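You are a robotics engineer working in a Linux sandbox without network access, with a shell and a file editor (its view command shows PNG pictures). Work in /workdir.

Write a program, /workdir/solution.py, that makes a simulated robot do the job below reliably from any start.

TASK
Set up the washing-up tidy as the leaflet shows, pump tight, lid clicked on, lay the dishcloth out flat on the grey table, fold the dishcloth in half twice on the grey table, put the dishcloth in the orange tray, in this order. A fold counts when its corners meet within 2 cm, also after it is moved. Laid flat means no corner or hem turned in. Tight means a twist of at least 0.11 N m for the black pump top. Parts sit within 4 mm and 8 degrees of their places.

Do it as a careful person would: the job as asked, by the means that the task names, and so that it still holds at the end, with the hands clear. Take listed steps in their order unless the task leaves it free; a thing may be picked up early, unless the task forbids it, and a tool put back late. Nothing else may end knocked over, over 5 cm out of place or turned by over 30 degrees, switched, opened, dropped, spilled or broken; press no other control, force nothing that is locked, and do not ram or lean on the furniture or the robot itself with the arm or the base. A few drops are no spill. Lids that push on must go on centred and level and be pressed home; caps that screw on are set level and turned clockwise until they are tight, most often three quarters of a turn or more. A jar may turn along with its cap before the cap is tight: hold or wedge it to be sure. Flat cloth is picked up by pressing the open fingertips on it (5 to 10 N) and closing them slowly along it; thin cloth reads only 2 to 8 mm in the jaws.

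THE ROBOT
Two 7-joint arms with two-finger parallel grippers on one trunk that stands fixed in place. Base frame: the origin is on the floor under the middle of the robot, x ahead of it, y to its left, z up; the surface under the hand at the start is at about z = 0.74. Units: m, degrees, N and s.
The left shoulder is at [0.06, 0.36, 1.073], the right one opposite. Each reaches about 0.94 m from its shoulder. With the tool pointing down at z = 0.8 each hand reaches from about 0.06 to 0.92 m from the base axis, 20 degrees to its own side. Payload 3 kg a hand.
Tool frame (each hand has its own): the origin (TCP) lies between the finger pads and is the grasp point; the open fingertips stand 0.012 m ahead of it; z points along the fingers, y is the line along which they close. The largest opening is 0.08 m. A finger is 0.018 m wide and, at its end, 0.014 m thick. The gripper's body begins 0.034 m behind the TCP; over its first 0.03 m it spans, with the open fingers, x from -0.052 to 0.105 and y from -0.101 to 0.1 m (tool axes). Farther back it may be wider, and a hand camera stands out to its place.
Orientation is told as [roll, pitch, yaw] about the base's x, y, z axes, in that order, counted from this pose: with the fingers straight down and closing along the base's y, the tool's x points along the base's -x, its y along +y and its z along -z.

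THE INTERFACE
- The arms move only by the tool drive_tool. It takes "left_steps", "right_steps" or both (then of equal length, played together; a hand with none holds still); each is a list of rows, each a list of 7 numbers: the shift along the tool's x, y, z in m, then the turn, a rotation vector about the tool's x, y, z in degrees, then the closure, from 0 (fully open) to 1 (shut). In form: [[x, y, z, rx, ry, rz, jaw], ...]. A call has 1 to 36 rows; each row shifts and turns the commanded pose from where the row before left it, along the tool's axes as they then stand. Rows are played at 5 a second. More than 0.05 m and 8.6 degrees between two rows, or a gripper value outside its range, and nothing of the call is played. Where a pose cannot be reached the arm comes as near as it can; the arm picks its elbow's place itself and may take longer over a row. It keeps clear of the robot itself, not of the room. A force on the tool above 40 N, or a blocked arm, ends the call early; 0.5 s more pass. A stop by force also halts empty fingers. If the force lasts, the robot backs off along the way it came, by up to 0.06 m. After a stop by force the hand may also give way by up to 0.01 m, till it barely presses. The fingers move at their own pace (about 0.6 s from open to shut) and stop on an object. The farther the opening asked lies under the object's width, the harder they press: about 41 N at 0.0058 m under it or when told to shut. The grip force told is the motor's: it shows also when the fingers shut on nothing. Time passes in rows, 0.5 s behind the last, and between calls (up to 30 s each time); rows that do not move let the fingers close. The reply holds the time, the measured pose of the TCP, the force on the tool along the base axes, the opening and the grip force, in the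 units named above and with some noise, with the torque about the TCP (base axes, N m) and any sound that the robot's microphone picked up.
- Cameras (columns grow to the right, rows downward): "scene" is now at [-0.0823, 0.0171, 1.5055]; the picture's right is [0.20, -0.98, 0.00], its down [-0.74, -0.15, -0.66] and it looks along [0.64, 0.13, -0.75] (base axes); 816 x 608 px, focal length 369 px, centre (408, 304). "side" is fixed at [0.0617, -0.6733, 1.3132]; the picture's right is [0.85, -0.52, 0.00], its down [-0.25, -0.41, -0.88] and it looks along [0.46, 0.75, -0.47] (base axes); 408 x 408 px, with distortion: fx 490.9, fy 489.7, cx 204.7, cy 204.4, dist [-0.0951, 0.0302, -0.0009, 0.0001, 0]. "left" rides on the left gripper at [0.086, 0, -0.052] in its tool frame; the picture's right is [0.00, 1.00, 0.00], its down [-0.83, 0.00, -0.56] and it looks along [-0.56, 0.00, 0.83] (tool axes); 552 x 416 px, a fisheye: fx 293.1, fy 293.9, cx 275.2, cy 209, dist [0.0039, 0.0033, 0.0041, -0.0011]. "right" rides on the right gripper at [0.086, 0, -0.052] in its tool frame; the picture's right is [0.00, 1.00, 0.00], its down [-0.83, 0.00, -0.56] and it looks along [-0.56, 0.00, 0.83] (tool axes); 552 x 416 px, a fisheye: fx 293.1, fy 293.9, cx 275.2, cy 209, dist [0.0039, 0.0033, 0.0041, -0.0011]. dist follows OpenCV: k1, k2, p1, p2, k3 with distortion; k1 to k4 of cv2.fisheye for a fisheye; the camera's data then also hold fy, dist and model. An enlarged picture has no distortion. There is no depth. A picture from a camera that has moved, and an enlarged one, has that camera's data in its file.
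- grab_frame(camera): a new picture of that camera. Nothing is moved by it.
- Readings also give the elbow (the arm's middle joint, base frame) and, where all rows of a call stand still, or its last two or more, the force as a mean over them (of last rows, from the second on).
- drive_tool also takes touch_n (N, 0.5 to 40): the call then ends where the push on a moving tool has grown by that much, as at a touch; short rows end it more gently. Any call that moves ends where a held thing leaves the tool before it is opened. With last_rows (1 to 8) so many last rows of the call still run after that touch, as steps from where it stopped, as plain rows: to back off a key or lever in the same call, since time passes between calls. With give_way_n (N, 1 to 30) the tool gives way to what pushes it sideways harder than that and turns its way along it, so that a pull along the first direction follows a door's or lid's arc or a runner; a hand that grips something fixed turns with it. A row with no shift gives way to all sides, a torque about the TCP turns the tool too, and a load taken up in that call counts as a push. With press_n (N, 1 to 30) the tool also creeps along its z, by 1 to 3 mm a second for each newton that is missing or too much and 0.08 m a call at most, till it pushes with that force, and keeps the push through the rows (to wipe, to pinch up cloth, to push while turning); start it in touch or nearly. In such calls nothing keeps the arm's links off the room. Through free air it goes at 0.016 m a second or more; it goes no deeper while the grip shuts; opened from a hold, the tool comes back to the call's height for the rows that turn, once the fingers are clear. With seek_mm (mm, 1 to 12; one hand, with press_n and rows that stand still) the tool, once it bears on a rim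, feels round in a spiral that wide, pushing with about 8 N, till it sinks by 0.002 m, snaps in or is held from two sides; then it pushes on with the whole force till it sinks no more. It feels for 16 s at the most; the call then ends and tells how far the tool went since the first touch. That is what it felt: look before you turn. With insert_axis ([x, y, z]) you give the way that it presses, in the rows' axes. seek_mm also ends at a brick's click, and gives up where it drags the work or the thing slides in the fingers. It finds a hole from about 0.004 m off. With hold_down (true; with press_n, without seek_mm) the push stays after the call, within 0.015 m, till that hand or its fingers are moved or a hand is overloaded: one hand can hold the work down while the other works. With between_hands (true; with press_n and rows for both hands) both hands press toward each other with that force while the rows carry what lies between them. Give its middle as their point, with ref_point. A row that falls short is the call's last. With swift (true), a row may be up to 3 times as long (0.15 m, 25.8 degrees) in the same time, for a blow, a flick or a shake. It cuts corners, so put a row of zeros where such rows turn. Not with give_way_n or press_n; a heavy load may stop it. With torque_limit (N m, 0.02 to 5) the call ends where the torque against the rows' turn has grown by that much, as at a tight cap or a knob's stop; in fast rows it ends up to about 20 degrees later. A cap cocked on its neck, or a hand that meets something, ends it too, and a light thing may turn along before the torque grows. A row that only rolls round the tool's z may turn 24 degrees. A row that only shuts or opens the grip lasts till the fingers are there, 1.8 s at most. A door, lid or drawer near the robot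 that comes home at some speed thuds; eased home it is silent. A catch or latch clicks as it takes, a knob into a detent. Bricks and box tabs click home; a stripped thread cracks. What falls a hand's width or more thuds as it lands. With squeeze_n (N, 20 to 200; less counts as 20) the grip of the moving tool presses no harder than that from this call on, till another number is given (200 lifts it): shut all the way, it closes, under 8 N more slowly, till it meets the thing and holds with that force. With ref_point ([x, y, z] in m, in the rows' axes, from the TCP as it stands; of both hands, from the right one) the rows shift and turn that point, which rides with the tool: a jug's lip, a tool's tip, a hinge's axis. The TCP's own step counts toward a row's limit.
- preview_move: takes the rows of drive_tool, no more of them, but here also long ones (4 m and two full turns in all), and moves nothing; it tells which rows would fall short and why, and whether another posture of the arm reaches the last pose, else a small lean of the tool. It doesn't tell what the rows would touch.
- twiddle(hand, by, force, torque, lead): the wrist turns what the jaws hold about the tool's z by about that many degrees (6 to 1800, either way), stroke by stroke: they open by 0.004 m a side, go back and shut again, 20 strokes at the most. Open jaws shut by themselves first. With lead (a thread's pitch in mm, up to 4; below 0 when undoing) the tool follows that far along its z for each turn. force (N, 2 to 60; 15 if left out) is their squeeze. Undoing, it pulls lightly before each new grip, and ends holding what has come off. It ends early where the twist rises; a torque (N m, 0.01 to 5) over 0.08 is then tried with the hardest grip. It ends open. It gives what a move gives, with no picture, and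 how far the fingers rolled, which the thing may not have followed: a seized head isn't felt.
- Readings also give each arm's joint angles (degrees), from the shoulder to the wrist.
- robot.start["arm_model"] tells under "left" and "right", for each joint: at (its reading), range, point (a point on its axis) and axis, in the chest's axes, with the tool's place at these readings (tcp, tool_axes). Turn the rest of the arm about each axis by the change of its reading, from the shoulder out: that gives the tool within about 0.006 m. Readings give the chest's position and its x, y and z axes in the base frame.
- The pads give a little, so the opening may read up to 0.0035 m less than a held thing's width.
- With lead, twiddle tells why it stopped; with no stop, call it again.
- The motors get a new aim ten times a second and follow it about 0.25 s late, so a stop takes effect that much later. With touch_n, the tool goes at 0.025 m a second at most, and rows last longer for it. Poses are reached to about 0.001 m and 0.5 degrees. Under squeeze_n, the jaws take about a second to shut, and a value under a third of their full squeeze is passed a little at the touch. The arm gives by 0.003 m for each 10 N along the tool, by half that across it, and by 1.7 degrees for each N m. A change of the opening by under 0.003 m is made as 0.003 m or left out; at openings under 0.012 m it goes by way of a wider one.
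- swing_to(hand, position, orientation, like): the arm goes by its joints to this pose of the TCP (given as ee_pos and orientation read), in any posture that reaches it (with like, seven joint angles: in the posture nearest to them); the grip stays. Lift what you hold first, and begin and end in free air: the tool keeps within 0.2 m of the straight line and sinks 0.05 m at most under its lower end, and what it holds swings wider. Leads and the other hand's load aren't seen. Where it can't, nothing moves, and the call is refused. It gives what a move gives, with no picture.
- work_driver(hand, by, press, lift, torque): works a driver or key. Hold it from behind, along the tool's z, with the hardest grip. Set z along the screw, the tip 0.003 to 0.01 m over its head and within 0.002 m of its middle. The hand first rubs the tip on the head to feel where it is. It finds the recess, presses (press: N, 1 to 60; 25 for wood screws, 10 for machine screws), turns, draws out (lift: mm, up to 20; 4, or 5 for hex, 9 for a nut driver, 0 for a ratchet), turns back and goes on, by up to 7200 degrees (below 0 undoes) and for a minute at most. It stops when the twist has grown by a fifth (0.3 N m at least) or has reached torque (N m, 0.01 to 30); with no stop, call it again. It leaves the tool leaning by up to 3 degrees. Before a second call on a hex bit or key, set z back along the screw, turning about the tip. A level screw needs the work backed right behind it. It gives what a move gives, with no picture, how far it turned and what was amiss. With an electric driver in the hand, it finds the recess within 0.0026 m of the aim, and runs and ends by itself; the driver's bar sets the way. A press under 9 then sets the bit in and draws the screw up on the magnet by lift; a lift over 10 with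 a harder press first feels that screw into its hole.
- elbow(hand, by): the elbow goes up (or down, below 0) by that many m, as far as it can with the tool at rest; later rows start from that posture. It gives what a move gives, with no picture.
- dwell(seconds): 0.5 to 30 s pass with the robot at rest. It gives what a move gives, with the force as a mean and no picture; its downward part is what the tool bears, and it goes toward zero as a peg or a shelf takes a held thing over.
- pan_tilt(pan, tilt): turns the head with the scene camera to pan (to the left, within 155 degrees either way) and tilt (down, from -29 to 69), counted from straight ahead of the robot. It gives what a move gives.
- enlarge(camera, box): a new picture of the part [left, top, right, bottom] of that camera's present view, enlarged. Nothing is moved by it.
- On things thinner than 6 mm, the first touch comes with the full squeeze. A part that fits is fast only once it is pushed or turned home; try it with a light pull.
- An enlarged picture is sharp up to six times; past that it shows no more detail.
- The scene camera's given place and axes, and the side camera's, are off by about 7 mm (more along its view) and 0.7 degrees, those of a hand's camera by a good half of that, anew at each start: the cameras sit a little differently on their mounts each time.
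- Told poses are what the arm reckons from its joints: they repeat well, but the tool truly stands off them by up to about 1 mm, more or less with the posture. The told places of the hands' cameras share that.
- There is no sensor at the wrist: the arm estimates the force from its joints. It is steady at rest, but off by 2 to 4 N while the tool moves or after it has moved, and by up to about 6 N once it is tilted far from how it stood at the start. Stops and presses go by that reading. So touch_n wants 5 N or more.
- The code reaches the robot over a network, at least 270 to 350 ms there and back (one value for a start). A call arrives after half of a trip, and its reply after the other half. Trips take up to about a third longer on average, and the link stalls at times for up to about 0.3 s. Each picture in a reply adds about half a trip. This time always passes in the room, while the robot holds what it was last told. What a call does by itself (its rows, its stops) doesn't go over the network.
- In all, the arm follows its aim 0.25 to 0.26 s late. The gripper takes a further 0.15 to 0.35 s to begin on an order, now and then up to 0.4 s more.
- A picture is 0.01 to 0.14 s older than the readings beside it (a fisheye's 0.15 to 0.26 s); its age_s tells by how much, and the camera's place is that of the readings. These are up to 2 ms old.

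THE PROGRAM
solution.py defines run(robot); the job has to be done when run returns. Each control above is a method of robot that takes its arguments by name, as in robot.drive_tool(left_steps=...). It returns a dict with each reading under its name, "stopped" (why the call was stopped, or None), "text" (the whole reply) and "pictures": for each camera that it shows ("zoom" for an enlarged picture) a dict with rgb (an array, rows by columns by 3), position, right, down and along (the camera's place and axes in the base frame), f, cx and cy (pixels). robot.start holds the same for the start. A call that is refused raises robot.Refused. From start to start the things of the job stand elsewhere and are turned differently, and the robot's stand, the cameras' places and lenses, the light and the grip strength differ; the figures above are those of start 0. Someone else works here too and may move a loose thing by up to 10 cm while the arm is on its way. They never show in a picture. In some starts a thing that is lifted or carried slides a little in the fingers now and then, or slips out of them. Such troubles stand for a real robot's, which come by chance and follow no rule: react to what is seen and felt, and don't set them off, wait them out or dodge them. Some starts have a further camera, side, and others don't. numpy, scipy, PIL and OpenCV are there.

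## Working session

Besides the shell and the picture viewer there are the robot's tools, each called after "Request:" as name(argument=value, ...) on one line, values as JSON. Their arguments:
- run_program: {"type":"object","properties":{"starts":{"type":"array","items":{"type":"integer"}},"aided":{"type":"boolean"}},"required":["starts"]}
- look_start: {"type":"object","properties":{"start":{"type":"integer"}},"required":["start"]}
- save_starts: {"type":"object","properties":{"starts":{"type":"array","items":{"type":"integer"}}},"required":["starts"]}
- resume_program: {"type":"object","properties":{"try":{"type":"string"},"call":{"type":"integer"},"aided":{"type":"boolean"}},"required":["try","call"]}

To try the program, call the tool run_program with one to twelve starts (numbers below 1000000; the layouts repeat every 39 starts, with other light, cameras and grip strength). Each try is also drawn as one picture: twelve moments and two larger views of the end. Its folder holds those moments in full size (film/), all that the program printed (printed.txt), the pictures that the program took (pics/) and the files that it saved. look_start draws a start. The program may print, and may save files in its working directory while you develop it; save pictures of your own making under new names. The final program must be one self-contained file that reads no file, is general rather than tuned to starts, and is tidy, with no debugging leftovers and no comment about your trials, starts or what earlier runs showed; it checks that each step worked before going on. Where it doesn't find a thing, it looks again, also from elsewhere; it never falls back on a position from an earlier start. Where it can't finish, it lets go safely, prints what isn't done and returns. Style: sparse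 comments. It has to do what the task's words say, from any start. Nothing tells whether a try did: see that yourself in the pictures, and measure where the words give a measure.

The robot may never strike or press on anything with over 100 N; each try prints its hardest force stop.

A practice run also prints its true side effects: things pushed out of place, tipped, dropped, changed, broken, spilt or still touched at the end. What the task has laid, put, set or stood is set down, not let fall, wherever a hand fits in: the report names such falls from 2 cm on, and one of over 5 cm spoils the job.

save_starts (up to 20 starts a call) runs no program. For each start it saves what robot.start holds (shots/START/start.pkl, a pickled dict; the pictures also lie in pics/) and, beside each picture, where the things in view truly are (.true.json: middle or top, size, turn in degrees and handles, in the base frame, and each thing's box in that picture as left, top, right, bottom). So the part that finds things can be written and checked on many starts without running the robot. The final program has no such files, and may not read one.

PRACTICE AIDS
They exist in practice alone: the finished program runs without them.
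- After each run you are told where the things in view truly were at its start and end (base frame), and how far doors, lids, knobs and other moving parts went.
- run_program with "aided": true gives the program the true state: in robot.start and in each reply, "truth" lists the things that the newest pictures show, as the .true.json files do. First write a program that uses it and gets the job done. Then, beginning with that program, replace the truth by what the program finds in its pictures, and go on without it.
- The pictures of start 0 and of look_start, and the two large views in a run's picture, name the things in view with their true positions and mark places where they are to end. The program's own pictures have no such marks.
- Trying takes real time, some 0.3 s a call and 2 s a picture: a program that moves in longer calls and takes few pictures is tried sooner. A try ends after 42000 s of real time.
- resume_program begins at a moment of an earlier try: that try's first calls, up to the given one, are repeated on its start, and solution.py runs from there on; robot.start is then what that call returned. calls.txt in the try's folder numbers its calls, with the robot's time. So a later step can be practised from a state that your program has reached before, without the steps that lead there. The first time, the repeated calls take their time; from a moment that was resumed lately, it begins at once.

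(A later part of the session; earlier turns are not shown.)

```bash
cd /workdir; ls; wc -l src/* dev/r_mix.py; cat src/f_tidy.py
```

```text
dev
pics
runs
shots
solution.py
src
start0
   460 src/a_core.py
    78 src/b_room.py
    70 src/c_view.py
   390 src/d_parts.py
   153 src/e_sheet.py
   382 src/f_tidy.py
   151 src/g_courses.py
   488 src/g_laundry.py
    18 src/h_run.py
    90 dev/r_mix.py
  2280 total
# ---------------------------------------------------------------- setting up the tidy

YAWS = np.arange(-180, 180, 10.0)
RISE = 0.12
ATTEMPTS = 12
# The widths by which a lying part can be held, and where along it.
WAISTS = {'bottle': {0.05: (0.012, 0.04, 0.066), 0.026: (0.092,)}, 'pump': {0.034: (COLLAR,)}, 'brush': {0.032: (0.05,), 0.047: (0.022,)},
          'tin': {0.044: (0.01, 0.038, 0.065)}}
PROBES = np.array(sorted((0.0013 * (i * heading(0) + j * heading(60)) for i, j in lattice(range(-4, 5), range(-4, 5))), key=lambda p: norm(p * (1, 1.3, 0))))[1:31]


def holder_of(name):
    return STACKED[name][0] if name in STACKED else 'base'


def tool_on(pose, grip):
    return Pose(on(pose, grip.pos), pose.axes @ grip.axes)


def glares(name, pose):
    """The shine on a lying tin hides its outline from close by."""
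    return name == 'tin' and lies(pose)


def opening(name, pose, width):
    return width + (0.034 if glares(name, pose) else 0.02)


def grip_yaws(name, pose):
    if lies(pose):
        level = bearing(np.cross(UP, pose.axes[:, 2]) @ pose.axes) + 90
        return level, level + 180
    return YAWS[np.abs(wrap(YAWS, 180)) <= 40] if name == 'pump' else YAWS


class Tidy:
    """The left hand sets up the tidy. A grip is the tool's pose in the frame of the part."""

    def __init__(self, body, room, eyes):
        self.body, self.room, self.eyes, self.hand = body, room, eyes, body.left
        self.origin, self.failures, self.random = None, 0, np.random.default_rng(0)

    def work(self):
        for name in PARTS:
            self.insist(self.fit, name)
            if name == 'pump':
                self.insist(self.screw_down)
        self.insist(self.click_lid)

    def insist(self, step, *arguments):
        for self.failures in range(ATTEMPTS):
            try:
                return step(*arguments)
            except Trouble as trouble:
                log('TROUBLE', trouble)  #DEV
                self.withdraw()
                if self.failures == ATTEMPTS - 1:
                    raise trouble
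                self.take_stock()

    def take_stock(self):
        """Surveys the table. A part that shows in none of its usual poses is dragged, so that it falls into one."""
        for _ in range(3):
            with suppress(Trouble):
                return self.eyes.survey()
            with suppress(Trouble):
                self.coax(min(PARTS, key=lambda name: self.eyes.fits.get(name, 9)))
        self.eyes.survey()

    def coax(self, name):
        """Drags a part toward the open under the shut fingertips."""
        hand, room, pose = self.hand, self.room, self.room.things[name]
        solids, body = room.solids(name), spheres_of(name, pose)
        crest, shifts = at_height(middle_of(name, pose), body[:, 2].max()), 0.06 * heading(np.arange(0, 360, 15))
        spaces = clearance(solids[1:], carried(body, np.linspace(0, 1, 5)[:, None, None] * shifts, np.eye(3)))
        costs = (400 * np.maximum(np.minimum(spaces[0], 0.003) - spaces.min(0), 0) + 60 * np.maximum(room.front + 0.12 - (crest + shifts)[:, 0], 0)
                 - 60 * clearance(solids[1:], balls(crest + shifts + 0.04 * UP)[:, None]) + self.random.uniform(0, 1 + self.failures / 3, len(shifts)))
        options = []
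        for yaw, pitch in lattice(YAWS[::2], (0, 15, -15, 30, -30, 45, -45)):
            axes = tool_axes(yaw, pitch)
            pos = crest - 0.012 * axes[:, 2] + 0.009 * abs(axes[2, 0]) * UP - 0.1 * shifts
            free = clearance(solids, carried(np.vstack([PALM, finger_spheres(0)]), pos + shifts, axes)) > 0.004
            options += [(p, axes, cost + abs(pitch) / 15, shift) for p, cost, shift in zip(pos[free], costs[free], shifts[free])]
        hand.set_gap(0)
        station = hand.swing(hand.stations(options, solids, 0, RISE), room.solids())
        log('COAX', name, crest, station.tag, round(station.cost, 1))  #DEV
        if self.lower(station.pos - 0.012 * UP, 0.035) > -0.004:
            hand.move(hand.pos - 0.002 * UP)
            hand.move(hand.aim.pos + station.tag, step=0.004, touch_n=14)
        hand.move(at_height(hand.pos, station.above[2]))

    def withdraw(self):
        """Sets down what is held where it came from, lets go and lifts the hand."""
        hand = self.hand
        if self.origin:
            hand.set_gap(0)
        if self.origin and hand.gap > 0.003:
            hand.move(at_height(hand.pos, max(hand.pos[2], TABLE + 0.17)))
            hand.swing([self.origin], self.room.solids())
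            self.lower(self.origin.pos, 0.01)
        self.let_go()
        hand.move(at_height(hand.pos, max(hand.pos[2], TABLE + 0.2)), step=0.02)

    def reach(self, pos, axes=None):
        if self.hand.move(pos, axes, touch_n=8)['stopped']:
            raise Trouble('something is in the way')

    def lower(self, pos, slowly):
        """Goes down till the held part bears; gives how far above `pos` that is."""
        if not self.hand.move(pos + slowly * UP, touch_n=8)['stopped']:
            self.hand.move(pos - 0.006 * UP, touch_n=6, step=0.005)
        log('   short by %.4f' % (self.hand.pos[2] - pos[2]))  #DEV
        return self.hand.pos[2] - pos[2]

    def feel_in(self, pos, rim):
        """Tries places round `pos`, lifting in between so as to drag nothing, till the part goes into its seat."""
        hand = self.hand
        level = hand.pos[2]
        for offset in PROBES @ spin(bearing(hand.axes[:, 1]) * UP - 90 * UP).T:
            stops = [at_height(hand.aim.pos, level + 0.0025)] + [at_height(pos + offset, level + z) for z in (0.0025, 0.0025, 0, -0.0025, -0.005, -0.007)]
            self.body.play({hand: [(stop, hand.aim.axes, hand.jaw) for stop in stops]}, touch_n=6)
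            if hand.pos[2] < level - min(0.4 * rim, 0.004):
                return self.lower(pos + offset, min(hand.pos[2] - pos[2], 0.004))
        return level - pos[2]

    def let_go(self):
        """Opens a little; at the height of the pump, wide enough to clear its spout."""
        hand = self.hand
        hand.move(hand.pos + 0.0005 * UP)
        hand.set_gap(OPEN if hand.pos[2] > TABLE + 0.1 else min(hand.gap + 0.011, OPEN))
        self.origin, hand.load = None, np.zeros((0, 4))

    def picks(self, name, grips, width):
        pose = self.room.things[name]
        options = [(*tool_on(pose, grip), self.random.uniform(0, self.failures), grip) for grip in grips]
        return self.hand.stations(options, self.room.solids(name), opening(name, pose, width), RISE, 0.0015, near=solids_of(name, pose))

    def puts(self, name, grip):
        room, holder, seat = self.room, holder_of(name), self.room.seat(name)
        options = [(*tool_on(upright(seat, yaw), grip), 0, grip) for yaw in YAWS]
        gap, rise = (OPEN, 0.09) if name == 'pump' else (PARTS[name].width + 0.008, TABLE + 0.12 - seat[2])
        return self.hand.stations(options, room.solids(name, holder), gap, rise, 0.0015, near=solids_of(holder, room.things[holder]))

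    def free_spots(self):
        return lattice(self.room.front + np.arange(0.09, 0.33, 0.035), self.room.wall - np.arange(0.13, 0.5, 0.04), [TABLE])

    def risk(self, spot, space):
        """A part is best put down well away from other things and from the table's edge."""
        return crowding(space / 4) + 20 * max(self.room.front + 0.2 - spot[0], 0)

    def stands(self, name, grip):
        solids, spots = self.room.solids(name), self.free_spots()
        spaces = clearance(solids[1:], balls(spots + 0.02 * UP, ROUND[name][0][0])[:, None])
        options = [(*tool_on(upright(spot, yaw), grip), self.risk(spot, space), grip) for spot, space in zip(spots, spaces) if space > 0.015 for yaw in YAWS[::3]]
        return self.hand.stations(options, solids, PARTS[name].width + 0.012, RISE, keep=150)

    def plan(self, name):
        """How awkward the best grip is that also serves to put the part down, and its stations."""
        pose, part, best = self.room.things[name], PARTS[name], (99, None)
        for rank, lean in enumerate((45, 55, 35, 65, 75) if lies(pose) else (0, 10, 20, 30, 40, 50, 60)):
            for pitch, height in lattice(list({lean, -lean}), part.grips):
                extra = rank + 30 * (height - part.grips[0])
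                if extra + 0.5 > best[0]:
                    continue
                if name in ('dish', 'lid', 'pump') and not lies(pose):
                    height += 0.009 * np.sin(np.radians(lean)) + 0.004 * (name == 'pump')
                picks = self.picks(name, [Pose(height * UP, tool_axes(yaw, pitch)) for yaw in grip_yaws(name, pose)], part.width)
                puts = picks and (self.stands if lies(pose) and name != 'pump' else self.puts)(name, picks[0].tag)
                if puts and extra + picks[0].cost + puts[0].cost < best[0]:
                    best = extra + picks[0].cost + puts[0].cost, picks
                    log('PLAN', name, round(best[0], 1), pitch, round(height, 4), 'room %.4f %.4f' % (picks[0].room, puts[0].room))  #DEV
        return best

    def pick(self, name, stations, width):
        hand, room, pose = self.hand, self.room, self.room.things[name]
        if not stations:
            self.coax(name)
            raise Trouble(f'the {name} cannot be reached')
        hand.set_gap(opening(name, pose, width))
        station = hand.swing(stations, room.solids())
        self.reach(station.pos + 0.07 * UP)
        if not glares(name, pose):
            pose = self.eyes.confirm(name, pose, turn=10 * (name == 'pump' or lies(pose)))
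        grip = station.tag
        pos, axes = tool_on(pose, grip)
        hand.move(pos + 0.06 * UP, axes)
        self.reach(pos)
        hand.set_gap(0)
        log('   gap', hand.gap)  #DEV
        if abs(hand.gap + 0.0013 - width) > 0.0035:
            raise Trouble(f'the grip on the {name} has missed')
        self.origin = station._replace(pos=pos, axes=axes, above=pos + RISE * UP)
        hand.load = spheres_of(name, Pose(-grip.pos @ grip.axes, grip.axes.T))
        del room.things[name]
        room.lifted.add(name)
        if hand.move(pos + RISE * UP, step=0.02)['stopped'] or hand.gap < width - 0.008:
            raise Trouble(f'the {name} has slipped')
        return grip

    def carry(self, name, stations, level=None):
        width = self.hand.gap
        station = self.hand.swing(stations, self.room.solids(), level)
        if self.hand.gap < 0.75 * width:
            raise Trouble(f'the {name} has slipped')
        return station

    def set_down(self, name, stations):
        station = self.carry(name, stations)
        log('PLAN set down', station.pos, round(station.cost, 1))  #DEV
        self.lower(station.pos, 0.012)
        self.let_go()
        self.hand.move(at_height(self.hand.pos, station.above[2]))
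        self.take_stock()

    def fit(self, name):
        hand, room, part = self.hand, self.room, PARTS[name]
        if norm(room.things[name].pos - room.seat(name)) < 0.004:
            return room.fitted.append(name)
        if lies(room.things[name]) and self.plan(name)[0] > 8 + 3 * self.failures:
            self.lay_free(name)
        if lies(room.things[name]) and name != 'pump':
            self.set_down(name, self.stands(name, self.pick(name, self.plan(name)[1], part.width)))
            if lies(room.things[name]):
                raise Trouble(f'the {name} does not stand')
        grip = self.pick(name, self.plan(name)[1], part.width)
        station = self.carry(name, self.puts(name, grip), None if name == 'pump' else 12)
        seat = self.find_seat(name)
        pos, room.offered, self.body.heard = seat + grip.pos, name, ''
        hand.move(at_height(pos, hand.aim.pos[2]))
        short = self.lower(pos, part.rim + 0.006)
        if 0.55 * part.rim < short < part.rim + 0.008:
            short = self.feel_in(pos, part.rim)
        # A pump that stays cocked on the neck comes level under the grips that screw it down.
        if not -0.0045 < short < (part.rim + 0.005 if name == 'pump' else 0.55 * part.rim):
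            raise Trouble(f'the {name} does not go into its place')
        if name in ('pump', 'lid'):
            hand.press(*((8, 5) if name == 'pump' else (21, 10)))
        self.let_go()
        room.things[name] = upright(at_height(hand.pos, seat[2]), bearing((hand.axes @ grip.axes.T)[:, 0]))
        hand.move(at_height(hand.pos, station.above[2]))
        self.eyes.confirm(name, room.things[name], 0.004, 15 * (name == 'pump'), 0.6)
        room.fitted.append(name)

    def find_seat(self, name):
        """Looks past the held part; where that hides too much, the holder stays where it was last seen."""
        room, holder, sights = self.room, holder_of(name), [self.eyes.look(wide=True)]
        with suppress(Trouble):
            known = room.things[holder]
            seen = self.eyes.confirm(holder, known, turn=5 * (holder == 'base'), sights=sights)
            if name != 'pump' or norm(seen.pos - known.pos) > 0.005:
                room.place(holder, seen)
        if holder != 'base':
            return room.seat(name)
        well, fit = settle(name + ' well', sights, upright(at_height(room.seat(name), TABLE)), 0.002)
        told(name + ' well', well, fit, upright(at_height(room.seat(name), TABLE)))  #DEV
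        return well.pos + WELL_FLOOR * UP if fit > 0.35 else room.seat(name)

    def lay_free(self, name):
        """A lying part that cannot be taken as needed is taken in any other way and laid down in the open."""
        hand, room, part, pose = self.hand, self.room, PARTS[name], self.room.things[name]
        tops = heading(bearing(UP @ pose.axes) + np.arange(-30, 31, 15))
        holds = {width: [Pose(z * UP + 0.004 * top, tool_axes(bearing(top) + flip, pitch)) for z in heights for top in tops for flip in (0, 180)
                         for pitch in range(-120, 121, 15)] for width, heights in WAISTS[name].items()}
        if name == 'pump':
            sides = [(side, axis) for side in tops for axis in (UP, -UP)]
            holds[0.04] = [Pose(0.07 * UP + 0.0165 * side + shift * np.cross(side, UP), np.c_[np.cross(side, axis), axis, -side])
                           for side, axis in sides for shift in (0, 0.005, -0.005)]
            holds[0.006] = [Pose(z * UP + 0.003 * side, spin(pitch * np.cross(side, UP)) @ np.c_[axis, np.cross(axis, side), -side])
                            for side, axis in sides for z in (0.03, 0.015) for pitch in (0, 17, -17, 35)]
        choices = [(self.picks(name, [g for g in grips if (pose.axes @ g.axes)[2, 2] < -0.75], width), width) for width, grips in holds.items()]
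        stations, width = min(choices, key=lambda c: c[0][0].cost + 2 * (c[1] < 0.01) if c[0] else 99)
        grip = self.pick(name, stations, width)
        solids = room.solids()[1:]
        places = [lying(spot, yaw, np.sign(pose.axes[2, 1]), False) if name == 'pump' else toppled(name, spot, yaw)
                  for spot in self.free_spots() for yaw in YAWS[::3]]
        again = [(*tool_on(place, Pose(part.grips[0] * UP, tool_axes(yaw, pitch))), 0, place) for place in places
                 if clearance(solids, spheres_of(name, place)) > 0.015 for yaw in grip_yaws(name, place) for pitch in (45, -45)]
        again = hand.stations(again, room.solids(), part.width + 0.02, RISE, 0.0015, keep=150)
        options = [(*tool_on(s.tag, grip), s.cost + self.risk(s.pos, clearance(solids, spheres_of(name, s.tag))), grip) for s in again]
        log('PLAN relay', width)  #DEV
        self.set_down(name, hand.stations(options, solids, width + 0.015, RISE))

    def plan_strokes(self):
        """Stations at the pump from which the hand can turn it clockwise by a quarter turn."""
        hand, room = self.hand, self.room
        pos = room.things['pump'].pos + 0.065 * UP
        solids, best = room.solids('pump', 'bottle'), (99, None)
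        turns = spin(np.r_[0:-91:-10][:, None] * UP)[:, None]
        for rank, pitch in enumerate((0, 15, -15, 30, -30)):
            stations = best[0] > rank + 1 and hand.stations([(pos, tool_axes(yaw, pitch), 0, None) for yaw in YAWS], solids, OPEN, 0.07)
            if not stations:
                continue
            axes = turns @ np.array([s.axes for s in stations])
            q, fine = hand.chain.follow(np.array([s.q for s in stations]), np.broadcast_to(pos, axes.shape[:-1]), axes)
            space = np.minimum(clearance(solids, carried(np.vstack([PALM, finger_spheres(OPEN)]), pos, axes)), clearance(solids, hand.chain.spheres(q)) / 2).min(0)
            cost = (np.array([s.cost for s in stations]) + rank + crowding(space) + 99 * ((space < 0.002) | ~fine.all(0))
                    + np.maximum(15 - hand.chain.leeway(q).min(0), 0) / 5 + np.maximum(45 - q[..., 3].min(0), 0) / 10)
            if cost.min() < best[0]:
                best = cost.min(), [stations[i] for i in np.argsort(cost) if cost[i] < 99]
                log('PLAN strokes', round(best[0], 1), pitch, round(bearing(-best[1][0].axes[:, 0])))  #DEV
        if not best[1]:
            raise Trouble('there is no room to turn the pump')
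        return best[1]

    def stroke(self, station, most, force=0, parts=1):
        """Grips the collar clear of the spout and turns it clockwise by up to `most`; gives the angle and the mean twist."""
        hand, pump = self.hand, self.room.things['pump']
        grip, notch = at_height(pump.pos, station.pos[2]), 2.5
        knuckles = balls(lattice([-0.009, 0, 0.009], [-0.029, 0.029], [-0.012, -0.018, -0.024]), 0.004)
        fingers = np.vstack([finger_spheres(gap) for gap in (0.034, 0.046, 0.058)] + [knuckles, PALM])
        free = clearance(solids_of('pump', pump)[-1:], carried(fingers, grip, spin(np.arange(0, 360, notch)[:, None] * UP) @ station.axes)) > 0.001
        late = lambda turned: next((n for n in range(36) if free[turned - n]), 99)
        most = max(round(most / notch), 1)
        if late(0) > 36:
            raise Trouble('the spout is in the way')
        turn = notch * max(range(1, min(36 - late(0), most) + 1), key=lambda n: 1.01 * n - late(n) * (n < most))
        way = hand.path(grip + 0.012 * UP, spin(-notch * late(0) * UP) @ station.axes, turn=8.4)
        self.body.play({hand: way + hand.path(grip, start=way[-1])})
        hand.set_gap(0)
        if not 0.03 < hand.gap < 0.0345:
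            raise Trouble('the grip on the pump has missed')
        rest, twists = hand.force[2], []
        for _ in range(3 if force > 15 else force > 0):
            if hand.force[2] - rest < force - 2:
                hand.move(hand.aim.pos - GIVE * (force - hand.force[2] + rest) * UP, count=2)
        for _ in range(parts):
            if hand.move(axes=spin(-turn / parts * UP) @ hand.aim.axes, turn=8.4)['stopped']:
                raise Trouble('the pump jams')
            twists.append(hand.torque[2])
        log('   stroke late %.0f turn %.0f force %.0f twist %.2f z %.4f' % (notch * late(0), turn, hand.force[2], np.mean(twists), hand.pos[2]))  #DEV
        self.room.things['pump'] = Pose(pump.pos, spin(-turn * UP) @ pump.axes)
        self.body.play({hand: [(grip, hand.aim.axes, 1), (grip, hand.aim.axes, 0)]})
        return turn, np.mean(twists)

    def find_pump(self, station, screwed=0.0):
        """Looks at the pump on the bottle; gives how far its spout is anticlockwise of where the leaflet shows it."""
        room, sights = self.room, []
        self.hand.move(station.above)
        for turn in (-80, 0):
            self.hand.move(station.above, spin(turn * UP) @ station.axes, turn=8.4)
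            sights.append(self.eyes.look(wide=True))
        known = room.things['pump']
        seen = self.eyes.confirm('pump', Pose(known.pos - screwed * UP, known.axes), 0.005, 60, sights=sights)
        pump = Pose(known.pos if norm(seen.pos[:2] - known.pos[:2]) < 0.004 else seen.pos + screwed * UP, seen.axes)
        room.things['base'] = self.eyes.confirm('base', room.things['base'], turn=8, share=0.5, sights=sights)
        room.things.update(pump=pump, bottle=upright(at_height(pump.pos, TABLE + WELL_FLOOR)))
        return wrap(bearing(pump.axes[:, 0]) - bearing(room.things['base'].axes[:, 0]) + 90)

    def screw_down(self):
        """Pressed into its well, the bottle holds against the twist; unpressed, it turns along till the spout points right."""
        self.hand.set_gap(OPEN)
        station = self.hand.swing(self.plan_strokes(), self.room.solids())
        self.find_pump(station)
        turned = 0
        while turned < 700:
            turned += self.stroke(station, 90, 10 if turned < 500 else 22)[0]
        for force in (30, 31, 32):
            twist = self.stroke(station, 45, force, 6)[1] - self.stroke(station, 45, 0, 6)[1]
            log('   twist %.2f' % twist)  #DEV
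            if twist > 0.12:
                break
        for _ in range(4):
            rest = self.find_pump(station, 0.004)
            log('   spout off %.0f' % rest)  #DEV
            if abs(rest) < 5:
                break
            rest = rest % 360 - 14 * (rest % 360 > 40)
            while rest > 1.5:
                rest -= self.stroke(station, rest)[0]

    def click_lid(self):
        hand, room = self.hand, self.room
        for force in (30, 35):
            if 'snap' in self.body.heard:
                return
            hand.set_gap(0.012)
            options = [(room.things['lid'].pos + 0.029 * UP, tool_axes(yaw, pitch), abs(pitch) / 10, None) for yaw in YAWS for pitch in (0, 15, -15, 30, -30)]
            station = hand.swing(hand.stations(options, room.solids('lid', 'tin'), 0.012, 0.07), room.solids())
            lid = self.eyes.confirm('lid', room.things['lid'], share=0.6)
            self.lower(lid.pos + 0.029 * UP, 0.01)
            hand.press(force, 12)
            hand.move(station.above)
```

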